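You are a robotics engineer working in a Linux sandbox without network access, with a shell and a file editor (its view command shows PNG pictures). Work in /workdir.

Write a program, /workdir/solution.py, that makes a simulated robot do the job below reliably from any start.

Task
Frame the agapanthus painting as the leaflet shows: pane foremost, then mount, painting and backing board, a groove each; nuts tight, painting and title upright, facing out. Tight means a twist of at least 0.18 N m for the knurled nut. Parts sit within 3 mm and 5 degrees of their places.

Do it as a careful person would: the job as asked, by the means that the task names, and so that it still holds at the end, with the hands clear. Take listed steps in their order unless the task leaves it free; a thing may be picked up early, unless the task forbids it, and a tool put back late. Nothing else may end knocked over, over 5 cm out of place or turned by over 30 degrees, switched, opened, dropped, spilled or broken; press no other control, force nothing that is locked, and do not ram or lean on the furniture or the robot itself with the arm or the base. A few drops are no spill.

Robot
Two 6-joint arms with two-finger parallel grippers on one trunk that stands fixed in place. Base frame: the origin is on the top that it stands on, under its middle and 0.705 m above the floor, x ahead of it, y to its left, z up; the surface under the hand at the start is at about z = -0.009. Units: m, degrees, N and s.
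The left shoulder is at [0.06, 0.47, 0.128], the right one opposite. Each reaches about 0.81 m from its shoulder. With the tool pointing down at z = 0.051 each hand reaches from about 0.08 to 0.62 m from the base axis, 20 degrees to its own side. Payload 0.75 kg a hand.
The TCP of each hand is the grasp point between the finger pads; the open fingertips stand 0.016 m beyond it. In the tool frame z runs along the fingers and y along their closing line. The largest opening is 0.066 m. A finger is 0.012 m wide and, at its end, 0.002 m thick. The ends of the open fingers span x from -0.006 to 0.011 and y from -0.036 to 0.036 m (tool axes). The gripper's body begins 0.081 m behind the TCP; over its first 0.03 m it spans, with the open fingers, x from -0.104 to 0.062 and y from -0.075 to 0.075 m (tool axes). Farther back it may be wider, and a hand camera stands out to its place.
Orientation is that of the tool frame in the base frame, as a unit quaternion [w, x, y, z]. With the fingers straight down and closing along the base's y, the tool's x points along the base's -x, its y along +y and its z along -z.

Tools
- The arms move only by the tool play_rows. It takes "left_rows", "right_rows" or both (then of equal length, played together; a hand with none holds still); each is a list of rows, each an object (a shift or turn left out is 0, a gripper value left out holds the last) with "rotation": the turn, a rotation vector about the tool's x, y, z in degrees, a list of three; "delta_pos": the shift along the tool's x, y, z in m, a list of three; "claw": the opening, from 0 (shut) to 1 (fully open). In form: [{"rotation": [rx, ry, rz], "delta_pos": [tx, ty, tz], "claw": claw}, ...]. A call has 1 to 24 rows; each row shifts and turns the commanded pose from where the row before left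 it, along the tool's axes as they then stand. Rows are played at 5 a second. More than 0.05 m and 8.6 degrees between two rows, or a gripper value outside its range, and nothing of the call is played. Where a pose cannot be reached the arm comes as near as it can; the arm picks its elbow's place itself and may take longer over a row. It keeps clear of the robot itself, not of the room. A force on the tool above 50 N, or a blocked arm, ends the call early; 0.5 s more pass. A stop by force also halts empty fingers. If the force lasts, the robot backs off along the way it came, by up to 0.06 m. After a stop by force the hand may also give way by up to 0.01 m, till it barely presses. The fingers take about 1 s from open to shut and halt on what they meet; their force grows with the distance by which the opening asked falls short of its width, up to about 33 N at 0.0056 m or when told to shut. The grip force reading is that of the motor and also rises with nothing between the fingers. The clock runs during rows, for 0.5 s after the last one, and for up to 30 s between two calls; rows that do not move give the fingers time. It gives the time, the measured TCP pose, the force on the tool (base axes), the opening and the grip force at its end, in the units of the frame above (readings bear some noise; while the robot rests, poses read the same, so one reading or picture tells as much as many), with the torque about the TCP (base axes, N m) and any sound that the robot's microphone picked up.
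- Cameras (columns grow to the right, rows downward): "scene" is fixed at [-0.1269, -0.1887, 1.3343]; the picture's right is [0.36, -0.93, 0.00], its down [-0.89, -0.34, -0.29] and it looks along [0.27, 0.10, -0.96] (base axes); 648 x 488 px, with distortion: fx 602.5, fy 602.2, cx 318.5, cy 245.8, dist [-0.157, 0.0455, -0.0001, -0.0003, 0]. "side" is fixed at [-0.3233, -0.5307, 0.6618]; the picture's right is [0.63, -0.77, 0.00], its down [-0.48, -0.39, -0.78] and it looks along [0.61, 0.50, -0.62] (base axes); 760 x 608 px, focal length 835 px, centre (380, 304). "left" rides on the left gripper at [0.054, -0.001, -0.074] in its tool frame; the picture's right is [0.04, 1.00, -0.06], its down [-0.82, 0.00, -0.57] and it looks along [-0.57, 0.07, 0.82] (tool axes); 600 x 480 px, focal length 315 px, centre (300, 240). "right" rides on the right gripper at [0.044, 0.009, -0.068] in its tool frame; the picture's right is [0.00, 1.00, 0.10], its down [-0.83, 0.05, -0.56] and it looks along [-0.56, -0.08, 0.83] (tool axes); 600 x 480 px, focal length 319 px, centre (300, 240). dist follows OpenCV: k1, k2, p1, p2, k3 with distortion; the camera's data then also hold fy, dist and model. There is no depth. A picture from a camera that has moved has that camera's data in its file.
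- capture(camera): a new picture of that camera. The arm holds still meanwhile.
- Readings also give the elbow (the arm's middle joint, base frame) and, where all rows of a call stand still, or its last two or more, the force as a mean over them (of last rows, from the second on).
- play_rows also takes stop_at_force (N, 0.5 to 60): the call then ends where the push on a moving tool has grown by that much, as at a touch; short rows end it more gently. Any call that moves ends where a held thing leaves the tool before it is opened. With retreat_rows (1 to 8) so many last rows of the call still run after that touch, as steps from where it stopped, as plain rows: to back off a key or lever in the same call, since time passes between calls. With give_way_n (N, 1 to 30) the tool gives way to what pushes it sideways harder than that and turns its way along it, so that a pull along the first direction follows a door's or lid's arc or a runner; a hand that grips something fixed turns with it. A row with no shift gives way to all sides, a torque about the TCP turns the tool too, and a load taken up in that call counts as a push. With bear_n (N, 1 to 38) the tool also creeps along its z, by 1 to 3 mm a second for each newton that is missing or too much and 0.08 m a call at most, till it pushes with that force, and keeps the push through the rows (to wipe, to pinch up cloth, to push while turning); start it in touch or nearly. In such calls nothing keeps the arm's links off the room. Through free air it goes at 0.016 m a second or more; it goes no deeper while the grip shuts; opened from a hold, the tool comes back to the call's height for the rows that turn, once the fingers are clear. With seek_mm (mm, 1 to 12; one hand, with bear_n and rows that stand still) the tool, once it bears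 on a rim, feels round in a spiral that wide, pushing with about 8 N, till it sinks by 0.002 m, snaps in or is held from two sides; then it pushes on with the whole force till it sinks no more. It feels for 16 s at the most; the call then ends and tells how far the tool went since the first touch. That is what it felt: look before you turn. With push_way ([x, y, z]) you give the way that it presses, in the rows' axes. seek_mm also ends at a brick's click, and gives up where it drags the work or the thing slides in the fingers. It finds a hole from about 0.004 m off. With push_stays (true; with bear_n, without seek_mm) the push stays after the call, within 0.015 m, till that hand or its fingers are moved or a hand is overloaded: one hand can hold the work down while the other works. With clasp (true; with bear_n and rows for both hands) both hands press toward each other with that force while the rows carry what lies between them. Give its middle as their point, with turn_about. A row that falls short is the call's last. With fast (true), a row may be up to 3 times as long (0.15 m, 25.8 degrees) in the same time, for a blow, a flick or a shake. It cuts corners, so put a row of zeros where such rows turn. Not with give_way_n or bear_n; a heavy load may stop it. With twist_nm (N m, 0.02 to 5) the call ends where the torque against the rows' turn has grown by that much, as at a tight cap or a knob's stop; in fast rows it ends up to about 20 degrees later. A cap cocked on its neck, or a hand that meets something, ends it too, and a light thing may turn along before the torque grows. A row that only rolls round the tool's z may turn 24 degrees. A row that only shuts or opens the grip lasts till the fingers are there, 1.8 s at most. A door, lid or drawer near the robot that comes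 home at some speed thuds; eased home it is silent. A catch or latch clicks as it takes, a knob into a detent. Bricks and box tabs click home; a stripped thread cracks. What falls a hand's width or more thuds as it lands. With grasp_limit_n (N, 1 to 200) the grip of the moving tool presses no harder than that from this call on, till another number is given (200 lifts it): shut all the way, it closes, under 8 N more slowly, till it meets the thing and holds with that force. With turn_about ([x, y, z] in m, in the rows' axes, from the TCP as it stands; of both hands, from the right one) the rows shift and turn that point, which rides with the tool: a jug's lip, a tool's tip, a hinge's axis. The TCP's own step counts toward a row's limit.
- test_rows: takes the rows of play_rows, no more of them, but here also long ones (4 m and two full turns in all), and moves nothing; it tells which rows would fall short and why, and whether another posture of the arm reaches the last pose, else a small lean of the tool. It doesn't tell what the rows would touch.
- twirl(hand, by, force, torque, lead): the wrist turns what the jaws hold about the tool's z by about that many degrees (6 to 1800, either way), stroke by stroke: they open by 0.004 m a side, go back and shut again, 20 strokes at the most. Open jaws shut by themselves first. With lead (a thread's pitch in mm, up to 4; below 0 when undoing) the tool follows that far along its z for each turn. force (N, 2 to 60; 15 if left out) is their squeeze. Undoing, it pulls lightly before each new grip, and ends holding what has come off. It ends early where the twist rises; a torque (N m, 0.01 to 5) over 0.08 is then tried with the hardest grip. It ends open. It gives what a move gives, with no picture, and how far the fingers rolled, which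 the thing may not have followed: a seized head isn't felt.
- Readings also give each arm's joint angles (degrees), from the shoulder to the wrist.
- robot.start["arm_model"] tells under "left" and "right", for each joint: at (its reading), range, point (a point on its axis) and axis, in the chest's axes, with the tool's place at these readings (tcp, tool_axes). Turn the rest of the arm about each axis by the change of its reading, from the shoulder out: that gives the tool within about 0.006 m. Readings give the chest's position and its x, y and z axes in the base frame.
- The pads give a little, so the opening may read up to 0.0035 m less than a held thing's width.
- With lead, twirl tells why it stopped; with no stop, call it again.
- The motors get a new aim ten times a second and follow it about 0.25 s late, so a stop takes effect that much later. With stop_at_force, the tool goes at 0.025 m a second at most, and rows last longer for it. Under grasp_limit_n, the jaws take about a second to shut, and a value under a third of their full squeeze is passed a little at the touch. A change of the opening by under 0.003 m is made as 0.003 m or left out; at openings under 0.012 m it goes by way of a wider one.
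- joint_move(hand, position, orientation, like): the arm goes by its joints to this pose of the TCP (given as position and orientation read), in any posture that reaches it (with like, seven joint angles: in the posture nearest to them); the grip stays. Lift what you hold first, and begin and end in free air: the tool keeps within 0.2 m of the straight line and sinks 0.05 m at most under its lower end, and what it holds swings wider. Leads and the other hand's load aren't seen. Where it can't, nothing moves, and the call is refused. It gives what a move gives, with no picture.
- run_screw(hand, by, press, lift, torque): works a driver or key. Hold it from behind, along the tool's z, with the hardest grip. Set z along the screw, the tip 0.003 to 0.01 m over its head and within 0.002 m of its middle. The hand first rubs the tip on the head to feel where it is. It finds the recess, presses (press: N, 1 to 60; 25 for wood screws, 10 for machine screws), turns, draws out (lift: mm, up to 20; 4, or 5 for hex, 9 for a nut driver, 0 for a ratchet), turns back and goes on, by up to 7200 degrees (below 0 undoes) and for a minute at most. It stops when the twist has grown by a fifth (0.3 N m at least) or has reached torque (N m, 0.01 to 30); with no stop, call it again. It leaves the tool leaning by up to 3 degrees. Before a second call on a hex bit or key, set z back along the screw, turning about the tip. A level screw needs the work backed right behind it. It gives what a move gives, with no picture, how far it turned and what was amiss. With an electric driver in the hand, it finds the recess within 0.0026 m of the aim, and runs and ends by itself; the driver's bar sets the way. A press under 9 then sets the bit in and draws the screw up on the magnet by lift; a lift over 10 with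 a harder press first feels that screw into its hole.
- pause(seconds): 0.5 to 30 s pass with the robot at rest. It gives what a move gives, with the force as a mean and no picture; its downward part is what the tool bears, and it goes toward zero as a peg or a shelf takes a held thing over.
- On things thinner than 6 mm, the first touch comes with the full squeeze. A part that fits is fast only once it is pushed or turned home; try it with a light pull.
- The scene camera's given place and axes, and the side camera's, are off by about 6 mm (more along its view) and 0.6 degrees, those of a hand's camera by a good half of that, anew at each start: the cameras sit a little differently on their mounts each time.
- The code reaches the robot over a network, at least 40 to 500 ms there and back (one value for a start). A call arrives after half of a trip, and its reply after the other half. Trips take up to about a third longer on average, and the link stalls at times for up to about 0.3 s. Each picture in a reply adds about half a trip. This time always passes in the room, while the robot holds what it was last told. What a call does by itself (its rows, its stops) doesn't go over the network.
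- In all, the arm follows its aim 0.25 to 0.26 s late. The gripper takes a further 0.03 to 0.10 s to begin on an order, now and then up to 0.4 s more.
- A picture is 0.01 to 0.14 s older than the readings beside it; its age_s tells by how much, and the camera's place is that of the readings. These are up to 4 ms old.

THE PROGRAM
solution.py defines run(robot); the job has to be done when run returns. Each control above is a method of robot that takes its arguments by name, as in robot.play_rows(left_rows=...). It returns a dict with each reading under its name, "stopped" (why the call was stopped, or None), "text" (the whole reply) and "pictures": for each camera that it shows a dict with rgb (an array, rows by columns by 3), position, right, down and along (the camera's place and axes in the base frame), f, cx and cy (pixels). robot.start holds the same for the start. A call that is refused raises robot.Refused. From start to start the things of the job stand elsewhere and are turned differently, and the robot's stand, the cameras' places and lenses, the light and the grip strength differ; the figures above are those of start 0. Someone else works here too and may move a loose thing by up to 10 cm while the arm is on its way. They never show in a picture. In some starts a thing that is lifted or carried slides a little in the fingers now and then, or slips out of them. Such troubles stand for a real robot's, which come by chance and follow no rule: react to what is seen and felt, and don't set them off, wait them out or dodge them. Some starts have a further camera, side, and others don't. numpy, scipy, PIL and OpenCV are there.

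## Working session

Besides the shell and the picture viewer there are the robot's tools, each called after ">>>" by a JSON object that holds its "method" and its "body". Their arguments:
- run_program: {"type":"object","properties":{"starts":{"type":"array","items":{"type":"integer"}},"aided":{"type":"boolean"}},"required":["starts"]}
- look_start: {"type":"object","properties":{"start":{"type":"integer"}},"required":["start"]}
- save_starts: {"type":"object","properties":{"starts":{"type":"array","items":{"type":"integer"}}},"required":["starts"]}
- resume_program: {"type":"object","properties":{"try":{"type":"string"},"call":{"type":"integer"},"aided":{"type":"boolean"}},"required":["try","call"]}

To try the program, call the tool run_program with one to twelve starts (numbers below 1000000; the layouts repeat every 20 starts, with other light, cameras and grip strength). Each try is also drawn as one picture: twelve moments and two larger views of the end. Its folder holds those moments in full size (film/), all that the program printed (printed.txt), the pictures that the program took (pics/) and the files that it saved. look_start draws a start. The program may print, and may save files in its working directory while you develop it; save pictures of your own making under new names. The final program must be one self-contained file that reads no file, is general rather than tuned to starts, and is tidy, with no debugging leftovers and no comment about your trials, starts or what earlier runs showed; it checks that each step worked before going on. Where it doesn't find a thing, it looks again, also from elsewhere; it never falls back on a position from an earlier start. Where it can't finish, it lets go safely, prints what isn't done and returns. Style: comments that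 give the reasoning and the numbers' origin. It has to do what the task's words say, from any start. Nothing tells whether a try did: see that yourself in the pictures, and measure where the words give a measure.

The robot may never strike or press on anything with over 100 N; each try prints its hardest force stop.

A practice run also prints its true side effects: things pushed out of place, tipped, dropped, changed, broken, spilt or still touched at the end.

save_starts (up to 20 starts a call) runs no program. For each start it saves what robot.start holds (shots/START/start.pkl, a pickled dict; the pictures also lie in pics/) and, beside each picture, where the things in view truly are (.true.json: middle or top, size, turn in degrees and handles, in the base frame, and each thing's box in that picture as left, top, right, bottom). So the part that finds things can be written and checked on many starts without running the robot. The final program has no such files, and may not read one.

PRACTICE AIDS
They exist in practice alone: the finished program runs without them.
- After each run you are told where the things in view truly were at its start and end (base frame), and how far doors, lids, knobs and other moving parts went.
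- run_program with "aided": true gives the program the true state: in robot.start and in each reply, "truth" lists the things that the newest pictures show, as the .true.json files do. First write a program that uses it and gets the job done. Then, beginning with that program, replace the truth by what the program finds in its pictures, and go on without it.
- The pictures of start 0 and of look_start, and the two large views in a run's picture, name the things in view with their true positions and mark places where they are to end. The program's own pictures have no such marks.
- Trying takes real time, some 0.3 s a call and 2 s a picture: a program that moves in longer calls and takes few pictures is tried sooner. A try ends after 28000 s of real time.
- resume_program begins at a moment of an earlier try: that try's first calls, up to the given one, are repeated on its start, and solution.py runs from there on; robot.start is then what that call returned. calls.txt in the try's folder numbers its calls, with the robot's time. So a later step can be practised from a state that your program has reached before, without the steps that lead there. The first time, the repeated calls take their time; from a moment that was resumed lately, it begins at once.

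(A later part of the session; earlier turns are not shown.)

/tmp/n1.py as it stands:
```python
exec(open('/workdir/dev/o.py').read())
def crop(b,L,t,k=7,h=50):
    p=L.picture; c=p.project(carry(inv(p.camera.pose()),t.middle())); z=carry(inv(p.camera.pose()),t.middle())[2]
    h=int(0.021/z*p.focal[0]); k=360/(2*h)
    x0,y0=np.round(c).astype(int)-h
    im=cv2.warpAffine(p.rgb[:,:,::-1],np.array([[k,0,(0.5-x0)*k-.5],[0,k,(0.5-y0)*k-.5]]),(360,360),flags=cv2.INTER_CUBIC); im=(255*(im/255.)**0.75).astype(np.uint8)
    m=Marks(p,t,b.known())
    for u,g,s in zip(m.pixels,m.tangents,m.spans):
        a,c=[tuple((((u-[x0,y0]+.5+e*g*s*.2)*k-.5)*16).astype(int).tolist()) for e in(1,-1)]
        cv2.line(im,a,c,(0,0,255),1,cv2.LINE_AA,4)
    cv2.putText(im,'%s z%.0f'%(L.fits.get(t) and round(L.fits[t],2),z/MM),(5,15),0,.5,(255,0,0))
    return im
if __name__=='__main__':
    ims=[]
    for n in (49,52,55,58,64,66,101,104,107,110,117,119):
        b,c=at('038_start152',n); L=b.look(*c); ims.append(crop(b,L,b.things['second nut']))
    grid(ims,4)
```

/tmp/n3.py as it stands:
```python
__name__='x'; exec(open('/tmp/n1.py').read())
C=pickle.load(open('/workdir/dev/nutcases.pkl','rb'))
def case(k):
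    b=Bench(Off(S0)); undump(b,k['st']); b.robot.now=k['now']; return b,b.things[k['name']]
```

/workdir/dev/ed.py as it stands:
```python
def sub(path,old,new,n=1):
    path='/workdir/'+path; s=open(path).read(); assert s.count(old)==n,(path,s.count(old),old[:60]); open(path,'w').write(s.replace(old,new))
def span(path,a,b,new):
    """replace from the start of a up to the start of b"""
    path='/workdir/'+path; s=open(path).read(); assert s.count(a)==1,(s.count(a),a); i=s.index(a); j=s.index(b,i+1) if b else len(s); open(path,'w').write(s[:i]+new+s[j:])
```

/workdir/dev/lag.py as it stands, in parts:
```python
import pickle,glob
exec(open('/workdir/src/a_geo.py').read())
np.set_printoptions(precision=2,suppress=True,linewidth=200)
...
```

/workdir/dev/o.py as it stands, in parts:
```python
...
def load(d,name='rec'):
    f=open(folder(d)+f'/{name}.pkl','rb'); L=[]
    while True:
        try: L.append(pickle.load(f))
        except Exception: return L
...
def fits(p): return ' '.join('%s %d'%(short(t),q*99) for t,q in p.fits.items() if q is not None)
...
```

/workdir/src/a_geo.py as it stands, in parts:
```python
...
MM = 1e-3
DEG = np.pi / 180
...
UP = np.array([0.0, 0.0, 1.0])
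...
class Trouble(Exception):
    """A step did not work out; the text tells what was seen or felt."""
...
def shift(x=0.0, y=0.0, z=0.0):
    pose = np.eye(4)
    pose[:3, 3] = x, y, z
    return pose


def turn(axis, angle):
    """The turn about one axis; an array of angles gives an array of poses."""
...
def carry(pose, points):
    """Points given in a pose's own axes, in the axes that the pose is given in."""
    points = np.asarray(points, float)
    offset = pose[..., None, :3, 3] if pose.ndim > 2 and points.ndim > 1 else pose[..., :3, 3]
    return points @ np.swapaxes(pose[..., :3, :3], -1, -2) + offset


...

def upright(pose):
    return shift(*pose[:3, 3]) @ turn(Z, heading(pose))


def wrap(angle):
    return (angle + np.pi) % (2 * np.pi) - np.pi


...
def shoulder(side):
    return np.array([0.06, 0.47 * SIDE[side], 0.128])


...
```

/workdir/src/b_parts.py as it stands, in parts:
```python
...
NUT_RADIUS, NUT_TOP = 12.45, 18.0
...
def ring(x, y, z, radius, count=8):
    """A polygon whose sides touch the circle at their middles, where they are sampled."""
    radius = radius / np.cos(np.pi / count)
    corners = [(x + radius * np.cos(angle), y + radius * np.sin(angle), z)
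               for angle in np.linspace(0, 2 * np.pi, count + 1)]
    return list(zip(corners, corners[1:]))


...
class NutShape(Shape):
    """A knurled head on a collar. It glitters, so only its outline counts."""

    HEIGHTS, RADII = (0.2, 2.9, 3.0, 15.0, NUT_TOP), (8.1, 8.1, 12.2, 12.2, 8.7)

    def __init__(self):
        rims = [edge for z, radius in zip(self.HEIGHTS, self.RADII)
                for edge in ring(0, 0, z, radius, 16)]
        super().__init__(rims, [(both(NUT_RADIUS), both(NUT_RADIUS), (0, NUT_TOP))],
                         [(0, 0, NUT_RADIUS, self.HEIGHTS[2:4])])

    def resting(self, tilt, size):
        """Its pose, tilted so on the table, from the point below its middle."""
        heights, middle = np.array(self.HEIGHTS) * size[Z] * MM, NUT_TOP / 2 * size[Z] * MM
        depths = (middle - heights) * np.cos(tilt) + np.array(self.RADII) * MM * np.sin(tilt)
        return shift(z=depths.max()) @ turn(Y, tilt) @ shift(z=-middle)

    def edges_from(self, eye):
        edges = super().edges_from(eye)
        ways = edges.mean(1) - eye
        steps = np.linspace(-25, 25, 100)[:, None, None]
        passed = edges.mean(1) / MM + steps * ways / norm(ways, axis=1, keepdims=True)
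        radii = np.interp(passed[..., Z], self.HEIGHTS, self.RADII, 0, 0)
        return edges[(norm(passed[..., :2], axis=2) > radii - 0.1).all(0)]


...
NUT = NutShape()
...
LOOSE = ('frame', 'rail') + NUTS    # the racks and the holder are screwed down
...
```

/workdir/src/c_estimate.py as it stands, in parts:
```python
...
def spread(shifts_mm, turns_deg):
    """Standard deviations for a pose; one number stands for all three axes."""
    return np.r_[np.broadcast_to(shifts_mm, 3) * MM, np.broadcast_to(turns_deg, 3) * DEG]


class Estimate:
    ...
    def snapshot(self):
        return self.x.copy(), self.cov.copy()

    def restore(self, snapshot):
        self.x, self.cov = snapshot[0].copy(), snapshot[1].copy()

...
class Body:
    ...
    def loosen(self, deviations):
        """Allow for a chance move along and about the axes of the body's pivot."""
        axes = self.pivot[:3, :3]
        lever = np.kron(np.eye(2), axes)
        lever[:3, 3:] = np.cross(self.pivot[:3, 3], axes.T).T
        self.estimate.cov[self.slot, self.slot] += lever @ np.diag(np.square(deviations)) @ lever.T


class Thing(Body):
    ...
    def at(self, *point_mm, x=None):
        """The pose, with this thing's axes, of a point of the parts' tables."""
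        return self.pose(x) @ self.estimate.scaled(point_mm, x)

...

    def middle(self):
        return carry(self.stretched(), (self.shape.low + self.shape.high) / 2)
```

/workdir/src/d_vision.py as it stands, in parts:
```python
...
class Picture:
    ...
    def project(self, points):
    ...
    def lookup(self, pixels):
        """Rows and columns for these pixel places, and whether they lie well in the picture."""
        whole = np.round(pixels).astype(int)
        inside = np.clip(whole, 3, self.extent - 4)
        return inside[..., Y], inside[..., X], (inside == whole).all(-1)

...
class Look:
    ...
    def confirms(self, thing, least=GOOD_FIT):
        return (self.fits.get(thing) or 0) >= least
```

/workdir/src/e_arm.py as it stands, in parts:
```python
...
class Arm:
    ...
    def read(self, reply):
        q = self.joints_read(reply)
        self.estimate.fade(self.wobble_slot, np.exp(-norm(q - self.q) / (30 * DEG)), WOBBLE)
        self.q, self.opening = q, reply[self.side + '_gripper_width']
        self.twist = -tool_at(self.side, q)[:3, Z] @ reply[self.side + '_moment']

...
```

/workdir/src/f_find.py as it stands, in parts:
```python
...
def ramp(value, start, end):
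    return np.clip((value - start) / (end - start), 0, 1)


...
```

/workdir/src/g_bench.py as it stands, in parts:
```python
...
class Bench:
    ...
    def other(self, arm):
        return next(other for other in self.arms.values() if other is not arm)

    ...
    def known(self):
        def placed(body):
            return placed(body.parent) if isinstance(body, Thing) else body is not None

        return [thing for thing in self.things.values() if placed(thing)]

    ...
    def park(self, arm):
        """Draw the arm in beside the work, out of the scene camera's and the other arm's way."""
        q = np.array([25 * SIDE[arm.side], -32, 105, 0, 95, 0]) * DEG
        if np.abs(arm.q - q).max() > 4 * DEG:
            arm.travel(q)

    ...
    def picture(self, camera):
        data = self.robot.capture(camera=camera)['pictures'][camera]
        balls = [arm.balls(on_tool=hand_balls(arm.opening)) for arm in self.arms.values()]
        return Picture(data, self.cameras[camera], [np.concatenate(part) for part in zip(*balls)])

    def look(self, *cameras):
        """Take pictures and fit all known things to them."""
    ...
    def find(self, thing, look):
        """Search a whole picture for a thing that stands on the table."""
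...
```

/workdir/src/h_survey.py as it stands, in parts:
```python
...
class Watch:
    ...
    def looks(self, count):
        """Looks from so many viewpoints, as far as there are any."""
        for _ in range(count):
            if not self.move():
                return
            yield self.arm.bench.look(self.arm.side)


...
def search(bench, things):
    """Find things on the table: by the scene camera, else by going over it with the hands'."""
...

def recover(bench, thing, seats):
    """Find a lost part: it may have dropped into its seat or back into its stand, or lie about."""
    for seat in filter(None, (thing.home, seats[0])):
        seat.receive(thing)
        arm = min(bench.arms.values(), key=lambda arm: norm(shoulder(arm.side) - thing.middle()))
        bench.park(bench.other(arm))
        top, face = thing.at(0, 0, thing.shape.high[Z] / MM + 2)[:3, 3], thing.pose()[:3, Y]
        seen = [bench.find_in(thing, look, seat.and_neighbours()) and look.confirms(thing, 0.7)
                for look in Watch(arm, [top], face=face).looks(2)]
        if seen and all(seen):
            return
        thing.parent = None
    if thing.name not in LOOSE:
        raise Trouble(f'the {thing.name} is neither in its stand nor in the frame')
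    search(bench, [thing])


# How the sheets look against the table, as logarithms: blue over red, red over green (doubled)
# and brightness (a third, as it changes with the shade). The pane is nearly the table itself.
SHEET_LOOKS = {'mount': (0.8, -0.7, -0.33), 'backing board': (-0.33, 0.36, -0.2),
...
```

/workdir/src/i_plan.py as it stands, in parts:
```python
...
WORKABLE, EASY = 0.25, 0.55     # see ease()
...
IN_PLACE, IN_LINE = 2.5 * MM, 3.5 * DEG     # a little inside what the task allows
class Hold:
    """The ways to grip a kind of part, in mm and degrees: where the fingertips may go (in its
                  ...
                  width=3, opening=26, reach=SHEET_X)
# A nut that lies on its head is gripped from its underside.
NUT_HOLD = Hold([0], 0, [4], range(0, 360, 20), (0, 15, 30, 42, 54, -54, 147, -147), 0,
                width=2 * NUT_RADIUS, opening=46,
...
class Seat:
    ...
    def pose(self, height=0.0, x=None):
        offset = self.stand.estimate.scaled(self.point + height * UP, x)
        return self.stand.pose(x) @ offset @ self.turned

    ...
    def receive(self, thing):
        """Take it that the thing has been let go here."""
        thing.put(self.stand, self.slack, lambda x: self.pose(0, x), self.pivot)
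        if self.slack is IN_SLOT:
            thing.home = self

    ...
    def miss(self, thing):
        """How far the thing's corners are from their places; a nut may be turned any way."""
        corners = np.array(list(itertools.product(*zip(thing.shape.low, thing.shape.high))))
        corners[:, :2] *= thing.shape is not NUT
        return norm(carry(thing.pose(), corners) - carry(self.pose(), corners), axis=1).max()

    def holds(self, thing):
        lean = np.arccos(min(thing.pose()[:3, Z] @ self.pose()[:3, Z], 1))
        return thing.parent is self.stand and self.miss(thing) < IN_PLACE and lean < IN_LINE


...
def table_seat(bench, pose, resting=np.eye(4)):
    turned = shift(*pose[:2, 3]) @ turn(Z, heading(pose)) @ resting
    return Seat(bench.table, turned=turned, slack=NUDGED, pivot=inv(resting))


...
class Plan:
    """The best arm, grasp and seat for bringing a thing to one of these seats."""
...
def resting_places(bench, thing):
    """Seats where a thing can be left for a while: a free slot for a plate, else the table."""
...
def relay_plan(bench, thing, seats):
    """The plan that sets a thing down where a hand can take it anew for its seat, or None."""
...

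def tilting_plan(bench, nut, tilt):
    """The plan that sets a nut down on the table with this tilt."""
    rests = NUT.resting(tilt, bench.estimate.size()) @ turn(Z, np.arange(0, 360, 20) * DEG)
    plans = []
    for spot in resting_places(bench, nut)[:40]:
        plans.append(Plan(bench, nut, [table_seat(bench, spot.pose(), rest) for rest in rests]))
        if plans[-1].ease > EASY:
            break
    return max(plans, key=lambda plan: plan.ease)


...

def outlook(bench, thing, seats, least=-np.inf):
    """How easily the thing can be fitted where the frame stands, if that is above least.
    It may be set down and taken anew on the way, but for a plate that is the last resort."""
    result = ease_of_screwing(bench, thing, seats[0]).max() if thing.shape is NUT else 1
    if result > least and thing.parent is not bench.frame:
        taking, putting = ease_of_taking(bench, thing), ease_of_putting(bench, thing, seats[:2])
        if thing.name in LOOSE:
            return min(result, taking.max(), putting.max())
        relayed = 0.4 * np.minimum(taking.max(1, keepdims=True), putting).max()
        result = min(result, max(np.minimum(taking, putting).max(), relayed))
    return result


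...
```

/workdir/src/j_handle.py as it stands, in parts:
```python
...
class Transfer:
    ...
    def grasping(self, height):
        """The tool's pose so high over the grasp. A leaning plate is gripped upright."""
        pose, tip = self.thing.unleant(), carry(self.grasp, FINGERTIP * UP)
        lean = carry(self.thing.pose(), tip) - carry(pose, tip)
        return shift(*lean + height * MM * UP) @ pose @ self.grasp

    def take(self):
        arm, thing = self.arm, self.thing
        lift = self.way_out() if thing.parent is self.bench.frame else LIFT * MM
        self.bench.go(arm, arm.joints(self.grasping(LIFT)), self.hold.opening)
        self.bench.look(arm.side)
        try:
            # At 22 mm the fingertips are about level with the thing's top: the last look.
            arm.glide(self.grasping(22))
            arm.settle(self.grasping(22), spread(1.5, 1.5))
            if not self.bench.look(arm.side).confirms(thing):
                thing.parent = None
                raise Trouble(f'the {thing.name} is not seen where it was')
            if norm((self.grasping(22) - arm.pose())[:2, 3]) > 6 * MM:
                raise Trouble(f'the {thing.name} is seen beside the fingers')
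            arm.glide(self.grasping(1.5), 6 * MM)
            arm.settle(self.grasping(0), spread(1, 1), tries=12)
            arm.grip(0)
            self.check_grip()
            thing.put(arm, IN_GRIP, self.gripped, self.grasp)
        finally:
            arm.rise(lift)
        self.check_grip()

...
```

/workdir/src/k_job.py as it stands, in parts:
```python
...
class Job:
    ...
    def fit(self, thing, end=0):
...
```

View /workdir/v/m.png

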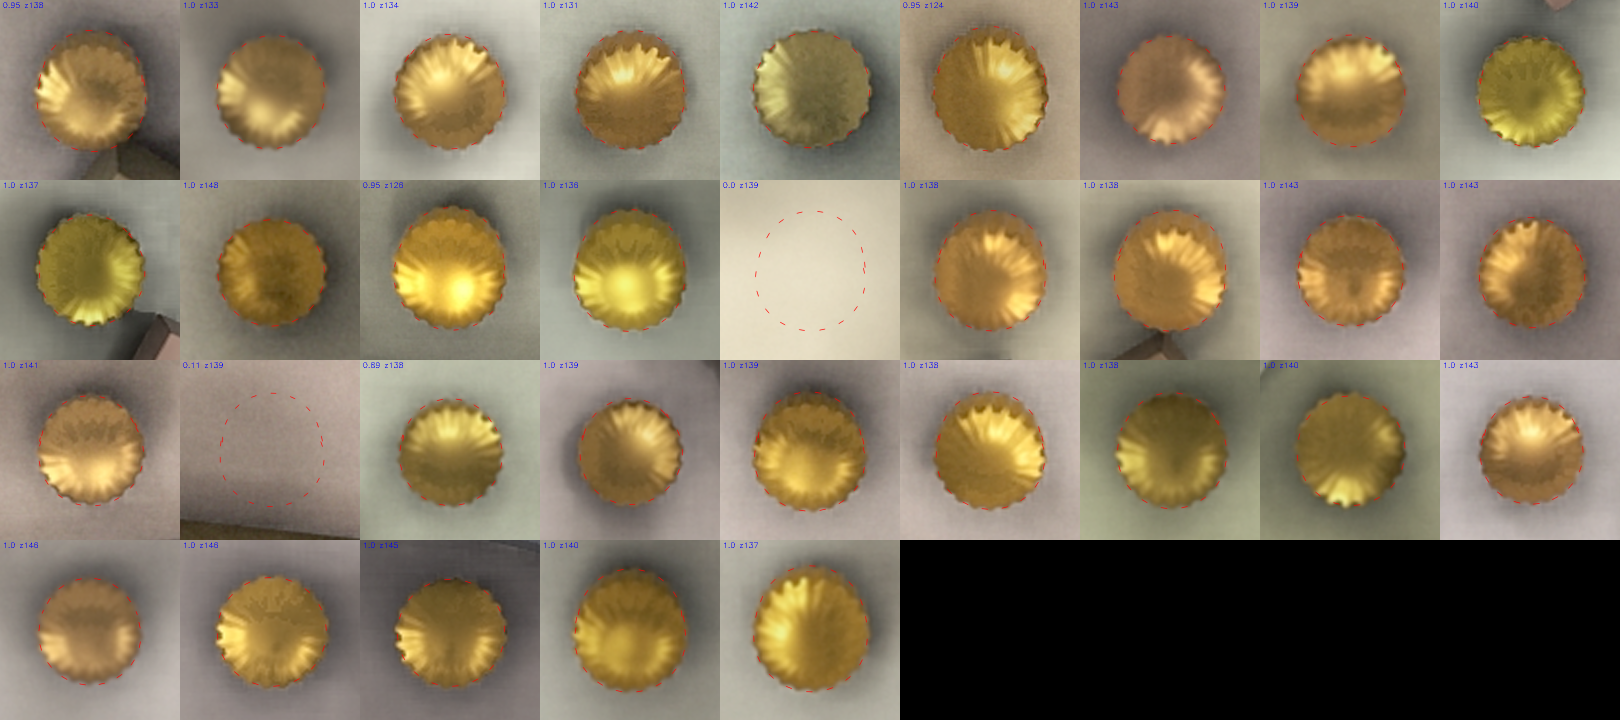

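```bash
cd /workdir && cat dev/ed.py && python3 - <<'E'
import sys; sys.path.insert(0,'dev')
from ed import *
sub('b_parts','''    HEIGHTS, RADII = (0.2, 2.9, 3.0, 15.0, NUT_TOP), (8.1, 8.1, 12.2, 12.2, 8.7)
''','''    HEIGHTS, RADII = (0.2, 3.7, 4.6, 14.8, 16.9, NUT_TOP), (8.0, 8.0, 12.2, 12.2, 8.7, 3.0)
''')
E
cat > /tmp/n5.py <<'E'
exec(open('/tmp/n3.py').read())
def rough(picture,nut):
    view=picture.view(nut)
    pts=np.array([edge[0] for r in (1.5,2.5,3.5,4.5,5.5) for edge in ring(0,0,NUT_TOP,r,16)])*MM
    rows,cols,_=picture.lookup(picture.project(carry(view,pts)))
    logs=np.log(picture.rgb[...,:2].sum(2)+20.0)
    d=cv2.GaussianBlur(logs,(0,0),0.9)-cv2.GaussianBlur(logs,(0,0),2.2)
    return np.abs(d[rows,cols]).mean(), d[rows,cols].std()
ims=[]
for k in C:
    b,t=case(k)
    if k['T']['tilt']>0: table_seat(b,shift(*t.middle())).receive(t)
    L=b.look(*k['c']); print(k['d'][-3:],k['n'],k['T']['tilt'],'%.2f'%(L.fits[t] or 0),'%.3f %.3f'%rough(L.picture,t),end=' | ')
d='032_start150'
for n,c in looks(d):
    if n>=490:
        b,c=at(d,n); t=b.things['second nut']
        for cam in c:
            T=[x for x in b.robot.now[cam].get('truth',[]) if 'nut' in x['name'] and x['tilt']>20]
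            if T: print('\n',n,cam,T[0]['centre'],T[0]['yaw'],T[0]['tilt'],T[0].get('box'),norm(b.cameras[cam].pose()[:3,3]-T[0]['centre']).round(2),end='')
E
OMP_NUM_THREADS=1 python3 /tmp/n5.py
```

```text
def sub(path,old,new,n=1):
    path='/workdir/'+path; s=open(path).read(); assert s.count(old)==n,(path,s.count(old),old[:60]); open(path,'w').write(s.replace(old,new))
def span(path,a,b,new):
    """replace from the start of a up to the start of b"""
    path='/workdir/'+path; s=open(path).read(); assert s.count(a)==1,(s.count(a),a); i=s.index(a); j=s.index(b,i+1) if b else len(s); open(path,'w').write(s[:i]+new+s[j:])
141 289 0 0.95 0.025 0.034 | 141 291 0 1.00 0.026 0.036 | 141 482 0 1.00 0.017 0.021 | 141 486 0 1.00 0.015 0.017 | 142 904 0 1.00 0.013 0.017 | 142 907 0 1.00 0.015 0.019 | 142 1173 0 1.00 0.011 0.015 | 142 1176 0 1.00 0.012 0.015 | 144 499 0 1.00 0.019 0.022 | 144 502 0 1.00 0.012 0.015 | 144 797 0 0.95 0.010 0.011 | 144 800 0 1.00 0.010 0.012 | 146 321 0 1.00 0.014 0.012 | 146 323 0 1.00 0.014 0.016 | 146 614 0 1.00 0.015 0.018 | 146 616 0 0.95 0.013 0.017 | 147 274 0 1.00 0.020 0.023 | 147 280 0 1.00 0.014 0.018 | 147 530 0 1.00 0.019 0.022 | 147 532 0 1.00 0.012 0.013 | 150 480 0 1.00 0.025 0.030 | 150 482 0 1.00 0.018 0.022 | 149 218 0 0.95 0.013 0.015 | 149 220 0 1.00 0.012 0.014 | 149 409 0 1.00 0.019 0.021 | 149 411 0 1.00 0.018 0.019 | 151 316 0 0.00 0.001 0.001 | 151 318 0 0.00 0.002 0.002 | 151 331 0 1.00 0.011 0.015 | 151 333 0 1.00 0.008 0.011 | 151 350 0 1.00 0.012 0.013 | 151 352 0 1.00 0.011 0.013 | 152 241 0 1.00 0.024 0.030 | 152 243 0 1.00 0.022 0.025 | 152 477 0 1.00 0.021 0.026 | 152 479 0 1.00 0.017 0.021 | 153 263 0 1.00 0.016 0.020 | 153 265 0 1.00 0.020 0.027 | 153 405 0 0.11 0.007 0.009 | 153 407 0 0.14 0.007 0.009 | 154 251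 0 0.89 0.012 0.017 | 154 253 0 1.00 0.012 0.014 | 154 404 0 1.00 0.014 0.018 | 154 407 0 0.95 0.012 0.016 | 155 272 0 1.00 0.018 0.024 | 155 274 0 1.00 0.019 0.025 | 155 422 0 1.00 0.013 0.012 | 155 424 0 1.00 0.012 0.013 | 156 232 0 1.00 0.013 0.015 | 156 234 0 1.00 0.018 0.021 | 156 593 0 1.00 0.013 0.013 | 156 596 0 1.00 0.011 0.013 | 157 246 0 1.00 0.018 0.023 | 157 249 0 1.00 0.015 0.020 | 157 425 0 1.00 0.015 0.016 | 157 427 0 1.00 0.021 0.023 | 158 286 0 1.00 0.014 0.017 | 158 289 0 1.00 0.015 0.019 | 158 456 0 1.00 0.013 0.016 | 158 459 0 1.00 0.011 0.015 | 159 298 0 1.00 0.020 0.024 | 159 300 0 1.00 0.019 0.022 | 159 530 0 1.00 0.014 0.017 | 159 533 0 1.00 0.011 0.015 | 152 49 90 0.50 0.082 0.100 | 152 52 90 0.55 0.103 0.119 | 152 55 90 0.35 0.111 0.135 | 152 58 90 0.31 0.082 0.101 | 152 64 90 0.44 0.114 0.134 | 152 66 90 0.38 0.112 0.135 | 152 101 180 1.00 0.114 0.137 | 152 104 180 0.95 0.154 0.187 | 152 107 180 0.89 0.139 0.161 | 152 110 180 1.00 0.121 0.151 | 152 117 180 1.00 0.110 0.129 | 152 119 180 1.00 0.098 0.117 | 
 501 right [0.517, -0.181, 0.01] -73.0 51 None 0.37
 503 right [0.517, -0.181, 0.01] -73.0 51 None 0.32
 506 scene [0.517, -0.181, 0.01] -73.0 51 None 1.2
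 508 left [0.517, -0.181, 0.01] -73.0 51 None 0.58
 512 right [0.517, -0.181, 0.01] -73.0 51 None 0.37
 516 left [0.517, -0.181, 0.01] -73.0 51 None 0.65
 520 right [0.517, -0.181, 0.01] -73.0 51 None 0.49
 525 left [0.517, -0.181, 0.01] -73.0 51 None 0.52
 530 right [0.517, -0.181, 0.01] -73.0 51 None 0.32
 535 left [0.517, -0.181, 0.01] -73.0 51 None 0.43
 540 right [0.517, -0.181, 0.01] -73.0 51 None 0.45
 545 left [0.517, -0.181, 0.01] -73.0 51 None 0.54
 550 right [0.517, -0.181, 0.01] -73.0 51 None 0.55
 555 left [0.517, -0.181, 0.01] -73.0 51 None 0.42
 561 right [0.517, -0.181, 0.01] -73.0 51 None 0.31
 567 right [0.517, -0.181, 0.01] -73.0 51 None 0.37
 569 right [0.517, -0.181, 0.01] -73.0 51 None 0.31
 571 scene [0.517, -0.181, 0.01] -73.0 51 None 1.2
 573 left [0.517, -0.181, 0.01] -73.0 51 None 0.58
 577 right [0.517, -0.181, 0.01] -73.0 51 None 0.37
 581 left [0.517, -0.181, 0.01] -73.0 51 None 0.65
 585 right [0.517, -0.181, 0.01] -73.0 51 None 0.48
 590 left [0.517, -0.181, 0.01] -73.0 51 None 0.52
 595 right [0.517, -0.181, 0.01] -73.0 51 None 0.32
 600 left [0.517, -0.181, 0.01] -73.0 51 None 0.43
 605 right [0.517, -0.181, 0.01] -73.0 51 None 0.44
 610 left [0.517, -0.181, 0.01] -73.0 51 None 0.54
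 615 right [0.517, -0.181, 0.01] -73.0 51 None 0.55
 620 left [0.517, -0.181, 0.01] -73.0 51 None 0.43
 626 right [0.517, -0.181, 0.01] -73.0 51 None 0.31
 632 right [0.517, -0.181, 0.01] -73.0 51 None 0.37
 634 right [0.517, -0.181, 0.01] -73.0 51 None 0.31
 636 scene [0.517, -0.181, 0.01] -73.0 51 None 1.2
 638 left [0.517, -0.181, 0.01] -73.0 51 None 0.58
 642 right [0.517, -0.181, 0.01] -73.0 51 None 0.37
 646 left [0.517, -0.181, 0.01] -73.0 51 None 0.65
 650 right [0.517, -0.181, 0.01] -73.0 51 None 0.48
 655 left [0.517, -0.181, 0.01] -73.0 51 None 0.52
 660 right [0.517, -0.181, 0.01] -73.0 51 None 0.32
 665 left [0.517, -0.181, 0.01] -73.0 51 None 0.43
 670 right [0.517, -0.181, 0.01] -73.0 51 None 0.45
 675 left [0.517, -0.181, 0.01] -73.0 51 None 0.54
 680 right [0.517, -0.181, 0.01] -73.0 51 None 0.55
 685 left [0.517, -0.181, 0.01] -73.0 51 None 0.42
 691 right [0.517, -0.181, 0.01] -73.0 51 None 0.31
 697 right [0.517, -0.181, 0.01] -73.0 51 None 0.38
 699 right [0.517, -0.181, 0.01] -73.0 51 None 0.31
 701 scene [0.517, -0.181, 0.01] -73.0 51 None 1.2
 703 left [0.517, -0.181, 0.01] -73.0 51 None 0.58
 707 right [0.517, -0.181, 0.01] -73.0 51 None 0.37
 711 left [0.517, -0.181, 0.01] -73.0 51 None 0.65
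 715 right [0.517, -0.181, 0.01] -73.0 51 None 0.48
 720 left [0.517, -0.181, 0.01] -73.0 51 None 0.52
 725 right [0.517, -0.181, 0.01] -73.0 51 None 0.32
 730 left [0.517, -0.181, 0.01] -73.0 51 None 0.43
 735 right [0.517, -0.181, 0.01] -73.0 51 None 0.45
 740 left [0.517, -0.181, 0.01] -73.0 51 None 0.56
 745 right [0.517, -0.181, 0.01] -73.0 51 None 0.55
 750 left [0.517, -0.181, 0.01] -73.0 51 None 0.42
 756 right [0.517, -0.181, 0.01] -73.0 51 None 0.31
 762 right [0.517, -0.181, 0.01] -73.0 51 None 0.38
 764 right [0.517, -0.181, 0.01] -73.0 51 None 0.31
 767 scene [0.517, -0.181, 0.01] -73.0 51 None 1.2
 769 left [0.517, -0.181, 0.01] -73.0 51 None 0.58
 773 right [0.517, -0.181, 0.01] -73.0 51 None 0.37
 777 left [0.517, -0.181, 0.01] -73.0 51 None 0.65
 781 right [0.517, -0.181, 0.01] -73.0 51 None 0.49
 786 left [0.517, -0.181, 0.01] -73.0 51 None 0.52
 791 right [0.517, -0.181, 0.01] -73.0 51 None 0.32
 796 left [0.517, -0.181, 0.01] -73.0 51 None 0.43
 801 right [0.517, -0.181, 0.01] -73.0 51 None 0.45
 806 left [0.517, -0.181, 0.01] -73.0 51 None 0.56
 811 right [0.517, -0.181, 0.01] -73.0 51 None 0.55
 816 left [0.517, -0.181, 0.01] -73.0 51 None 0.43
 822 right [0.517, -0.181, 0.01] -73.0 51 None 0.31
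 828 right [0.517, -0.181, 0.01] -73.0 51 None 0.38
 830 right [0.517, -0.181, 0.01] -73.0 51 None 0.31
 833 scene [0.517, -0.181, 0.01] -73.0 51 None 1.2
 835 left [0.517, -0.181, 0.01] -73.0 51 None 0.58
 839 right [0.517, -0.181, 0.01] -73.0 51 None 0.37
 843 left [0.517, -0.181, 0.01] -73.0 51 None 0.65
 847 right [0.517, -0.181, 0.01] -73.0 51 None 0.49
 852 left [0.517, -0.181, 0.01] -73.0 51 None 0.52
 857 right [0.517, -0.181, 0.01] -73.0 51 None 0.32
 862 left [0.517, -0.181, 0.01] -73.0 51 None 0.43
 867 right [0.517, -0.181, 0.01] -73.0 51 None 0.45
 872 left [0.517, -0.181, 0.01] -73.0 51 None 0.56
 877 right [0.517, -0.181, 0.01] -73.0 51 None 0.55
 882 left [0.517, -0.181, 0.01] -73.0 51 None 0.43
 888 right [0.517, -0.181, 0.01] -73.0 51 None 0.31
 894 right [0.517, -0.181, 0.01] -73.0 51 None 0.38
 896 right [0.517, -0.181, 0.01] -73.0 51 None 0.31
 899 scene [0.517, -0.181, 0.01] -73.0 51 None 1.2
 901 left [0.517, -0.181, 0.01] -73.0 51 None 0.58
 905 right [0.517, -0.181, 0.01] -73.0 51 None 0.37
 909 left [0.517, -0.181, 0.01] -73.0 51 None 0.65
 913 right [0.517, -0.181, 0.01] -73.0 51 None 0.49
 918 left [0.517, -0.181, 0.01] -73.0 51 None 0.52
 923 right [0.517, -0.181, 0.01] -73.0 51 None 0.32
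 928 left [0.517, -0.181, 0.01] -73.0 51 None 0.43
 933 right [0.517, -0.181, 0.01] -73.0 51 None 0.45
 938 left [0.517, -0.181, 0.01] -73.0 51 None 0.56
 943 right [0.517, -0.181, 0.01] -73.0 51 None 0.55
 948 left [0.517, -0.181, 0.01] -73.0 51 None 0.43
 954 right [0.517, -0.181, 0.01] -73.0 51 None 0.31
 960 right [0.517, -0.181, 0.01] -73.0 51 None 0.38
 962 right [0.517, -0.181, 0.01] -73.0 51 None 0.31
 965 scene [0.517, -0.181, 0.01] -73.0 51 None 1.2
 967 left [0.517, -0.181, 0.01] -73.0 51 None 0.58
 971 right [0.517, -0.181, 0.01] -73.0 51 None 0.37
 975 left [0.517, -0.181, 0.01] -73.0 51 None 0.65
 979 right [0.517, -0.181, 0.01] -73.0 51 None 0.49
 984 left [0.517, -0.181, 0.01] -73.0 51 None 0.52
 989 right [0.517, -0.181, 0.01] -73.0 51 None 0.32
 994 left [0.517, -0.181, 0.01] -73.0 51 None 0.43
 999 right [0.517, -0.181, 0.01] -73.0 51 None 0.45
 1004 left [0.517, -0.181, 0.01] -73.0 51 None 0.56
 1009 right [0.517, -0.181, 0.01] -73.0 51 None 0.55
 1014 left [0.517, -0.181, 0.01] -73.0 51 None 0.43
 1020 right [0.517, -0.181, 0.01] -73.0 51 None 0.31Traceback (most recent call last):
  File "<stdin>", line 3, in <module>
  File "/workdir/dev/ed.py", line 2, in sub
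    path='/workdir/'+path; s=open(path).read(); assert s.count(old)==n,(path,s.count(old),old[:60]); open(path,'w').write(s.replace(old,new))
                             ~~~~^^^^^^
FileNotFoundError: [Errno 2] No such file or directory: '/workdir/b_parts'
```

```bash
cd /workdir && python3 - <<'E'
import sys; sys.path.insert(0,'dev')
from ed import *
sub('src/b_parts.py','''    HEIGHTS, RADII = (0.2, 2.9, 3.0, 15.0, NUT_TOP), (8.1, 8.1, 12.2, 12.2, 8.7)
''','''    HEIGHTS, RADII = (0.2, 3.7, 4.6, 14.8, 16.9, NUT_TOP), (8.0, 8.0, 12.2, 12.2, 8.7, 3.0)
''')
sub('src/a_geo.py','''def upright(pose):''','''def lean(pose):
    return np.arccos(np.clip(pose[Z, Z], -1, 1))


def upright(pose):''')
sub('src/i_plan.py','''        lean = np.arccos(min(thing.pose()[:3, Z] @ self.pose()[:3, Z], 1))
        return thing.parent is self.stand and self.miss(thing) < IN_PLACE and lean < IN_LINE
''','''        in_line = lean(inv(self.pose()) @ thing.pose()) < IN_LINE
        return thing.parent is self.stand and self.miss(thing) < IN_PLACE and in_line
''')
sub('src/j_handle.py','''        lean = carry(self.thing.pose(), tip) - carry(pose, tip)
        return shift(*lean + height * MM * UP) @ pose @ self.grasp
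''','''        aside = carry(self.thing.pose(), tip) - carry(pose, tip)
        return shift(*aside + height * MM * UP) @ pose @ self.grasp
''')
sub('src/h_survey.py','''# How the sheets look against''','''def plainness(picture, nut):
    """From 1 where the middle of a nut's top faces the camera and shows plain, to -1 where it
    shows a pattern. The top's fine contrast is under 3 %, the knurls' or the hole's over 8 %."""
    view = picture.view(nut)
    points = [edge[0] for radius in np.arange(1.5, 6) for edge in ring(0, 0, NUT_TOP, radius, 16)]
    rows, columns, _ = picture.lookup(picture.project(carry(view, np.multiply(points, MM))))
    logs = np.log(picture.rgb[..., :2].sum(2) + 20.0)
    detail = cv2.GaussianBlur(logs, (0, 0), 0.9) - cv2.GaussianBlur(logs, (0, 0), 2.2)
    facing = ramp(-view[:3, Z] @ view[:3, 3] / norm(view[:3, 3]), 0.3, 0.8)
    return facing * (1 - 2 * ramp(np.abs(detail[rows, columns]).mean(), 0.02, 0.075))


def tell_how_nut_lies(bench, nut, look):
    """A nut on the table stands, leans on its collar's edge, or lies on its side or its head.
    From nearby its outline tells its axis, and its plain top which way round it is."""
    before, spot, size = bench.estimate.snapshot(), shift(*nut.middle()), bench.estimate.size()

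    def attempt(lie):
        bench.estimate.restore(before)
        table_seat(bench, spot @ turn(Z, lie[1]), NUT.resting(lie[0], size)).receive(nut)
        nut.loosen(spread(0, (0, 0, 12)))
        return look.fit(nut, bench.known()) and look.fits[nut] + 0.3 * plainness(look.picture, nut)

    lies = [(0, 0), (180, 0), *itertools.product((51, 90), range(0, 360, 30))]
    attempt(max(np.array(lies) * DEG, key=attempt))


# How the sheets look against''')
E
cat > /tmp/n6.py <<'E'
exec(open('/tmp/n3.py').read())
import builtins
S=[]
def max(*a,**k):
    if k.get('key') and k['key'].__name__=='attempt':
        s=sorted([(float(k['key'](l)),l) for l in a[0]],key=lambda x:-x[0]); S[:]=s; return s[0][1]
    return builtins.max(*a,**k)
t0=time.process_time()
for k in C:
    if not k['first']: continue
    b,t=case(k); ax=t.pose()[:3,2]
    if k['T']['tilt']>0: table_seat(b,shift(*t.middle()+[.003,-.002,0])).receive(t)
    L=b.look(*k['c']); tell_how_nut_lies(b,t,L)
    o=[s for s in S if s[1][0]!=S[0][1][0] or abs(wrap(s[1][1]-S[0][1][1]))>1.2][0]
    print(k['T']['tilt'],'%.0f:%.2f'%(S[0][1][0]/DEG,S[0][0]),'%.0f:%.2f'%(o[1][0]/DEG,o[0]),'err %.0f'%(np.arccos(min(ax@t.pose()[:3,2],1))/DEG),end=' | ')
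print(time.process_time()-t0)
E
OMP_NUM_THREADS=1 python3 /tmp/n6.py
```

```text
0 0:1.25 51:1.05 err 0 | 0 0:1.30 51:1.25 err 0 | 0 0:1.30 51:1.20 err 0 | 0 0:1.30 51:1.16 err 0 | 0 0:1.30 51:1.04 err 0 | 0 51:1.28 51:1.26 err 51 | 0 0:1.30 51:1.08 err 0 | 0 0:1.30 51:1.19 err 0 | 0 0:1.30 51:1.24 err 0 | 0 0:1.30 51:1.19 err 0 | 0 0:1.27 51:1.22 err 0 | 0 0:1.30 51:1.21 err 0 | 0 0:1.30 51:1.14 err 0 | 0 0:0.00 180:0.00 err 0 | 0 0:1.30 51:1.16 err 0 | 0 0:1.30 51:1.19 err 0 | 0 0:1.27 51:1.24 err 0 | 0 0:1.28 51:1.19 err 0 | 0 0:1.30 51:1.26 err 0 | 0 0:0.00 180:0.00 err 0 | 0 0:1.30 51:1.13 err 0 | 0 0:1.30 51:1.14 err 0 | 0 0:1.30 51:1.24 err 0 | 0 0:1.30 51:1.17 err 0 | 0 0:1.30 51:1.26 err 0 | 0 0:1.30 51:1.09 err 0 | 0 0:1.30 51:1.15 err 0 | 0 0:1.30 51:1.24 err 0 | 0 0:1.30 51:1.13 err 0 | 0 0:1.30 51:1.22 err 0 | 0 0:1.30 51:1.30 err 0 | 0 0:1.30 51:1.30 err 0 | 90 90:1.00 90:1.00 err 2 | 90 90:1.10 51:0.94 err 2 | 90 90:0.96 90:0.84 err 2 | 90 90:1.00 90:1.00 err 0 | 90 90:1.00 90:0.93 err 177 | 90 90:1.00 90:0.94 err 1 | 180 180:1.00 51:0.92 err 0 | 180 180:1.00 90:0.84 err 0 | 180 180:1.00 51:0.89 err 0 | 180 180:1.00 51:0.91 err 0 | 180 180:1.00 90:1.00 err 0 | 180 180:1.00 51:0.88 err 0 | 38.020316808000004
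```

```bash
cd /workdir && python3 - <<'E'
import sys; sys.path.insert(0,'dev')
from ed import *
sub('src/b_parts.py','''                         [(0, 0, NUT_RADIUS, self.HEIGHTS[2:4])])''','''                         [(0, 0, self.RADII[0], self.HEIGHTS[:2]),
                          (0, 0, NUT_RADIUS, self.HEIGHTS[2:4])])''')
s=open('src/h_survey.py').read()
i=s.index('def plainness'); j=s.index('def tell_how_nut_lies'); k=s.index('# How the sheets look')
plain=s[i:j]
s=s[:i]+s[k:]
new=plain+'''def nearest_arm(bench, thing):
    """The arm nearest to a thing, with the other one out of its way."""
    arm = min(bench.arms.values(), key=lambda arm: norm(shoulder(arm.side) - thing.middle()))
    bench.park(bench.other(arm))
    return arm


def tell_how_nut_lies(bench, nut):
    """A nut on the table mostly stands, but may lean on its collar's edge or lie on its side or
    its head. From nearby its outline tells its axis, and its plain top which way round it is."""
    lies = np.array([(0, 0), (180, 0), *itertools.product((51, 90), range(0, 360, 30))]) * DEG
    scores = 0.1 * (lies[:, 0] == 0)
    watch = Watch(nearest_arm(bench, nut), [nut.middle() + 0.018 * UP], (0.11, 0.18))
    for look in watch.looks(3):
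        before, spot, size = bench.estimate.snapshot(), shift(*nut.middle()), bench.estimate.size()

        def attempt(tilt, yaw):
            bench.estimate.restore(before)
            table_seat(bench, spot @ turn(Z, yaw), NUT.resting(tilt, size)).receive(nut)
            nut.loosen(spread(0, (0, 0, 12)))
            fits = look.fit(nut, bench.known())
            return look.fits[nut] + 0.3 * plainness(look.picture, nut) if fits else 0.4

        scores += [attempt(*lie) for lie in lies]
        attempt(*lies[scores.argmax()])


'''
s=s.replace('def recover(bench',new+'def recover(bench')
open('src/h_survey.py','w').write(s)
sub('src/h_survey.py','''        arm = min(bench.arms.values(), key=lambda arm: norm(shoulder(arm.side) - thing.middle()))
        bench.park(bench.other(arm))
        top,''','''        top,''')
sub('src/h_survey.py','''for look in Watch(arm, [top], face=face).looks(2)]''','''for look in Watch(nearest_arm(bench, thing), [top], face=face).looks(2)]''')
sub('src/h_survey.py','''    search(bench, [thing])

''','''    search(bench, [thing])
    if thing.shape is NUT:
        tell_how_nut_lies(bench, thing)

''')
sub('src/j_handle.py','''            if not self.bench.look(arm.side).confirms(thing):
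                thing.parent = None
                raise Trouble(f'the {thing.name} is not seen where it was')
''','''            look = self.bench.look(arm.side)
            if not look.confirms(thing) or thing.shape is NUT and plainness(look.picture, thing) < -0.3:
                thing.parent = None
                raise Trouble(f'the {thing.name} is not seen as it was')
''')
sub('src/i_plan.py','''# A nut that lies on its head is gripped from its underside.
NUT_HOLD = Hold([0], 0, [4], range(0, 360, 20), (0, 15, 30, 42, 54, -54, 147, -147), 0,''','''# The large tilts are for a nut that lies on its side or on its head.
NUT_HOLD = Hold([0], 0, [4], range(0, 360, 20), (0, 15, 30, 42, 54, -54, 135, -135, 143, -143), 0,''')
span('src/i_plan.py','def tilting_plan','def outlook','''def righting_plan(bench, nut):
    """The plan that sets a tipped nut down more upright. Let go at under 50 degrees, it rocks
    onto its collar; from its head it takes two goes, as a hand swings only so far over the table."""
    tilt = np.interp(lean(nut.pose()) / DEG, (51, 90, 180), (0, 24, 98)) * DEG
    rests = NUT.resting(tilt, bench.estimate.size()) @ turn(Z, np.arange(0, 360, 20) * DEG)
    plans = []
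    for spot in resting_places(bench, nut)[:30]:
        plans.append(Plan(bench, nut, [table_seat(bench, spot.pose(), rest) for rest in rests]))
        if plans[-1].ease > EASY:
            break
    return max(plans, key=lambda plan: plan.ease)


def transfer_plan(bench, thing, seats):
    """Straight to a seat if that is workable; else to where the thing can be taken anew.
    That is also tried now and then with a rail or nut that keeps giving trouble in the hand."""
    held = isinstance(thing.parent, Arm)
    if thing.tipped():
        plan = righting_plan(bench, thing)
    else:
        plan = Plan(bench, thing, seats)
        if plan.ease < WORKABLE or held and thing.name in LOOSE and thing.troubles % 3 == 2:
            plan = relay_plan(bench, thing, seats) or plan
    if plan.ease <= 0 and held:
        plan = Plan(bench, thing, resting_places(bench, thing))
    if plan.ease <= 0:
        raise Trouble(f'no hand can bring the {thing.name} to its place')
    return plan


''')
sub('src/c_estimate.py','''    def middle(self):''','''    def tipped(self):
        """Whether it is a nut that does not stand on its collar, and is not held either."""
        return self.shape is NUT and not isinstance(self.parent, Arm) and lean(self.pose()) > 20 * DEG

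    def middle(self):''')
E
cat > /tmp/n6.py <<'E'
exec(open('/tmp/n3.py').read())
class W:
    def __init__(s,*a): pass
    def looks(s,n):
        for k in KS:
            for side,a in b.arms.items(): a.q=k['st']['B']['arm '+side]['q']
            b.robot.now=k['now']; yield b.look(*k['c'])
            sc=sys._getframe(1).f_locals['scores']; lies=sys._getframe(1).f_locals['lies']
        print(' '.join('%.0f/%.0f:%.2f'%(*lies[i]/DEG,sc[i]) for i in np.argsort(-sc)[:5]),end=' ')
Watch=W; nearest_arm=lambda *a:None
K=[k for k in C if k['d'][:3]=='038']
for KS in (K[0:3],K[1:4],K[3:6],K[6:9],K[9:12]):
    b,t=case(KS[0]); ax=t.pose()[:3,2]; table_seat(b,shift(*t.middle()+[.003,-.002,0])).receive(t)
    tell_how_nut_lies(b,t); print('err %.0f'%(np.arccos(min(ax@t.pose()[:3,2],1))/DEG),end=' ')
    t0=time.process_time(); p=transfer_plan(b,t,None); print(p.arm.side,'%.2f'%p.ease,'%.1fs'%(time.process_time()-t0))
for d,n in (('038_start152',46),('038_start152',98),('032_start150',506),('032_start150',503),('032_start150',530),('032_start150',561)):
    b,c=at(d,n); t=b.things['second nut']; t.parent=None; L=b.look(*c); print(n,b.find(t,L),L.fits.get(t),t.middle())
E
OMP_NUM_THREADS=1 python3 /tmp/n6.py
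```

```text
90/150:3.05 90/330:2.32 90/120:2.13 90/300:2.03 51/150:1.84 err 2 left 0.80 0.5s
90/150:3.10 90/330:2.55 90/120:2.18 90/180:2.09 90/300:1.97 err 2 left 0.81 0.5s
90/330:2.95 90/150:2.94 90/120:2.57 90/300:2.27 90/60:2.27 err 179 left 0.88 0.5s
180/0:3.00 51/180:2.52 51/210:2.37 51/240:2.35 51/150:2.33 err 0 left 1.00 0.5s
180/0:3.00 51/180:2.42 51/240:2.34 51/150:2.34 51/120:2.32 err 0 left 1.00 0.5s
46 True 0.8947368421052632 [0.09 0.23 0.  ]
98 True 1.0 [0.08 0.22 0.  ]
506 True 1.0 [ 0.52 -0.18  0.01]
503 False 0.75 [ 0.22 -0.21  0.01]
530 True 1.0 [ 0.52 -0.18  0.01]
561 True 1.0 [ 0.52 -0.18  0.01]
```

```bash
cd /workdir && grep -l "stood" runs/0[23]*/log.txt | while read f; do echo "## $f"; grep -n -B4 -m1 "STOP" $f | cut -c1-220; done; cat > /tmp/s1.py <<'E'
exec(open('/workdir/dev/o.py').read())
for d in sorted(glob.glob('runs/0[23]*')):
    if not os.path.exists(d+'/log.txt'): continue
    ns=[int(l.split()[0]) for l in open(d+'/log.txt') if 'STOP' in l and ('left the' in l or 'held' in l or 'slip' in l)]
    for n in ns:
        L=load(os.path.basename(d)); side=[k for k in L[n][1] if 'rows' in k][0][:-5]
        prev=[x for x in L[:n] if x[0]!='capture'][-1]
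        print(d[5:],n,side,prev[2][side+'_position'],'->',L[n][2][side+'_position'],'t %.1f'%(L[n][2]['clock']-prev[2]['clock']))
E
OMP_NUM_THREADS=1 python3 /tmp/s1.py
```

```text
## runs/026_start34/log.txt
36- 46   632   twist 124:0.03 -0:-0.04 0:-0.03 30:0.03 -150:0.01 -150:0.05
37- 49   634 look l fram 94 lrck 87 rail 99 firs 99
38- 50   636 settle l [-0.3 -0.4  0.2 -0.1 -0.2 -0. ] -> True (1 calls 0.0s)
39- 52   639 take_hold -150 w 21.7 n 31 frame (280 75 -88) -> 0.031 (6 calls 0.3s)
40: 53   643 STOP play_rows stopped in row 14 (left hand): the torque grew by the amount asked; the commanded pose is now the measured one
## runs/027_start41/log.txt
537-1062  1913 travel r [-25 -32 105   0  95   0] ->  (3 calls 2.1s)
538-1063  1913 look s fram 84 lrck 77 rrck 87 hold 70 moun 49 rail 83 firs 89 seco 88
539-1063  1913 __init__ PLAN title right ease 0.93 tilt 39  ->  (0 calls 0.0s)
540-1064  1913 look s fram 83 lrck 81 rrck 87 hold 70 moun 49 rail 87 firs 79 seco 93
541:1067  1931 STOP play_rows stopped in row 7 (right hand): the held thing left the tool; the commanded pose is now the measured one
## runs/027_start45/log.txt
184-277   551 look lr fram 87 rrck 95 rail 81 lrck 82 seco 83 firs 99 hold 84 moun 87 pain 99 pane 70
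185-277   551 measure [ -1.2  -4.8   8.9  -3.9   0.3 -18.9] d 0.28 in [-58.6   1.8  18.5   1.5  41.5   1.4] ->  (2 calls 1.0s)
186-278   554 nod 4 [-1.2 -4.7 26.7 -4.6  0.7 -4.7] -> 11.012 (1 calls 0.0s)
187-280   564 travel l [-32  25  73 -49  91  95] ->  (2 calls 0.3s)
188:286   576 STOP play_rows stopped in row 3 (right hand): the force on the tool passed its limit at 50 N (the readings are from after the stop); the commanded pose is now the measured one
## runs/032_start150/log.txt
298-480   900 look r fram 87 seco 99 rrck 99
299-481   902 settle r [-0.3  0.6  0.3 -0.  -0.2  0.1] ->  (0 calls 0.0s)
300-482   902 look r seco 99 fram 94
301-484   906 settle r [ 0.   0.4 -0.  -0.4 -0.3  0.2] ->  (1 calls 0.0s)
302:486   910 STOP play_rows stopped in row 6 (right hand): the held thing left the tool; the commanded pose is now the measured one
024_start34 118 left [0.2795, 0.1528, 0.1496] -> [0.2781, 0.1544, 0.1505] t 3.5
025_start34 104 left [0.2765, 0.1533, 0.1512] -> [0.2822, 0.1535, 0.156] t 5.1
025_start34 123 left [0.2815, 0.151, 0.1524] -> [0.2804, 0.153, 0.1544] t 3.7
027_start41 1067 right [0.3486, 0.0366, 0.1699] -> [0.379, -0.0098, 0.0698] t 2.6
027_start45 388 right [0.3046, 0.0171, 0.2389] -> [0.302, 0.0153, 0.2324] t 3.5
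032_start150 486 right [0.522, -0.1975, 0.02] -> [0.5226, -0.1978, 0.0519] t 2.4
033_start151 337 right [0.2573, -0.2789, 0.0163] -> [0.2559, -0.2775, 0.0613] t 2.7
033_start153 271 left [0.4086, 0.2594, 0.0614] -> [0.44, 0.1979, 0.1249] t 3.8
```

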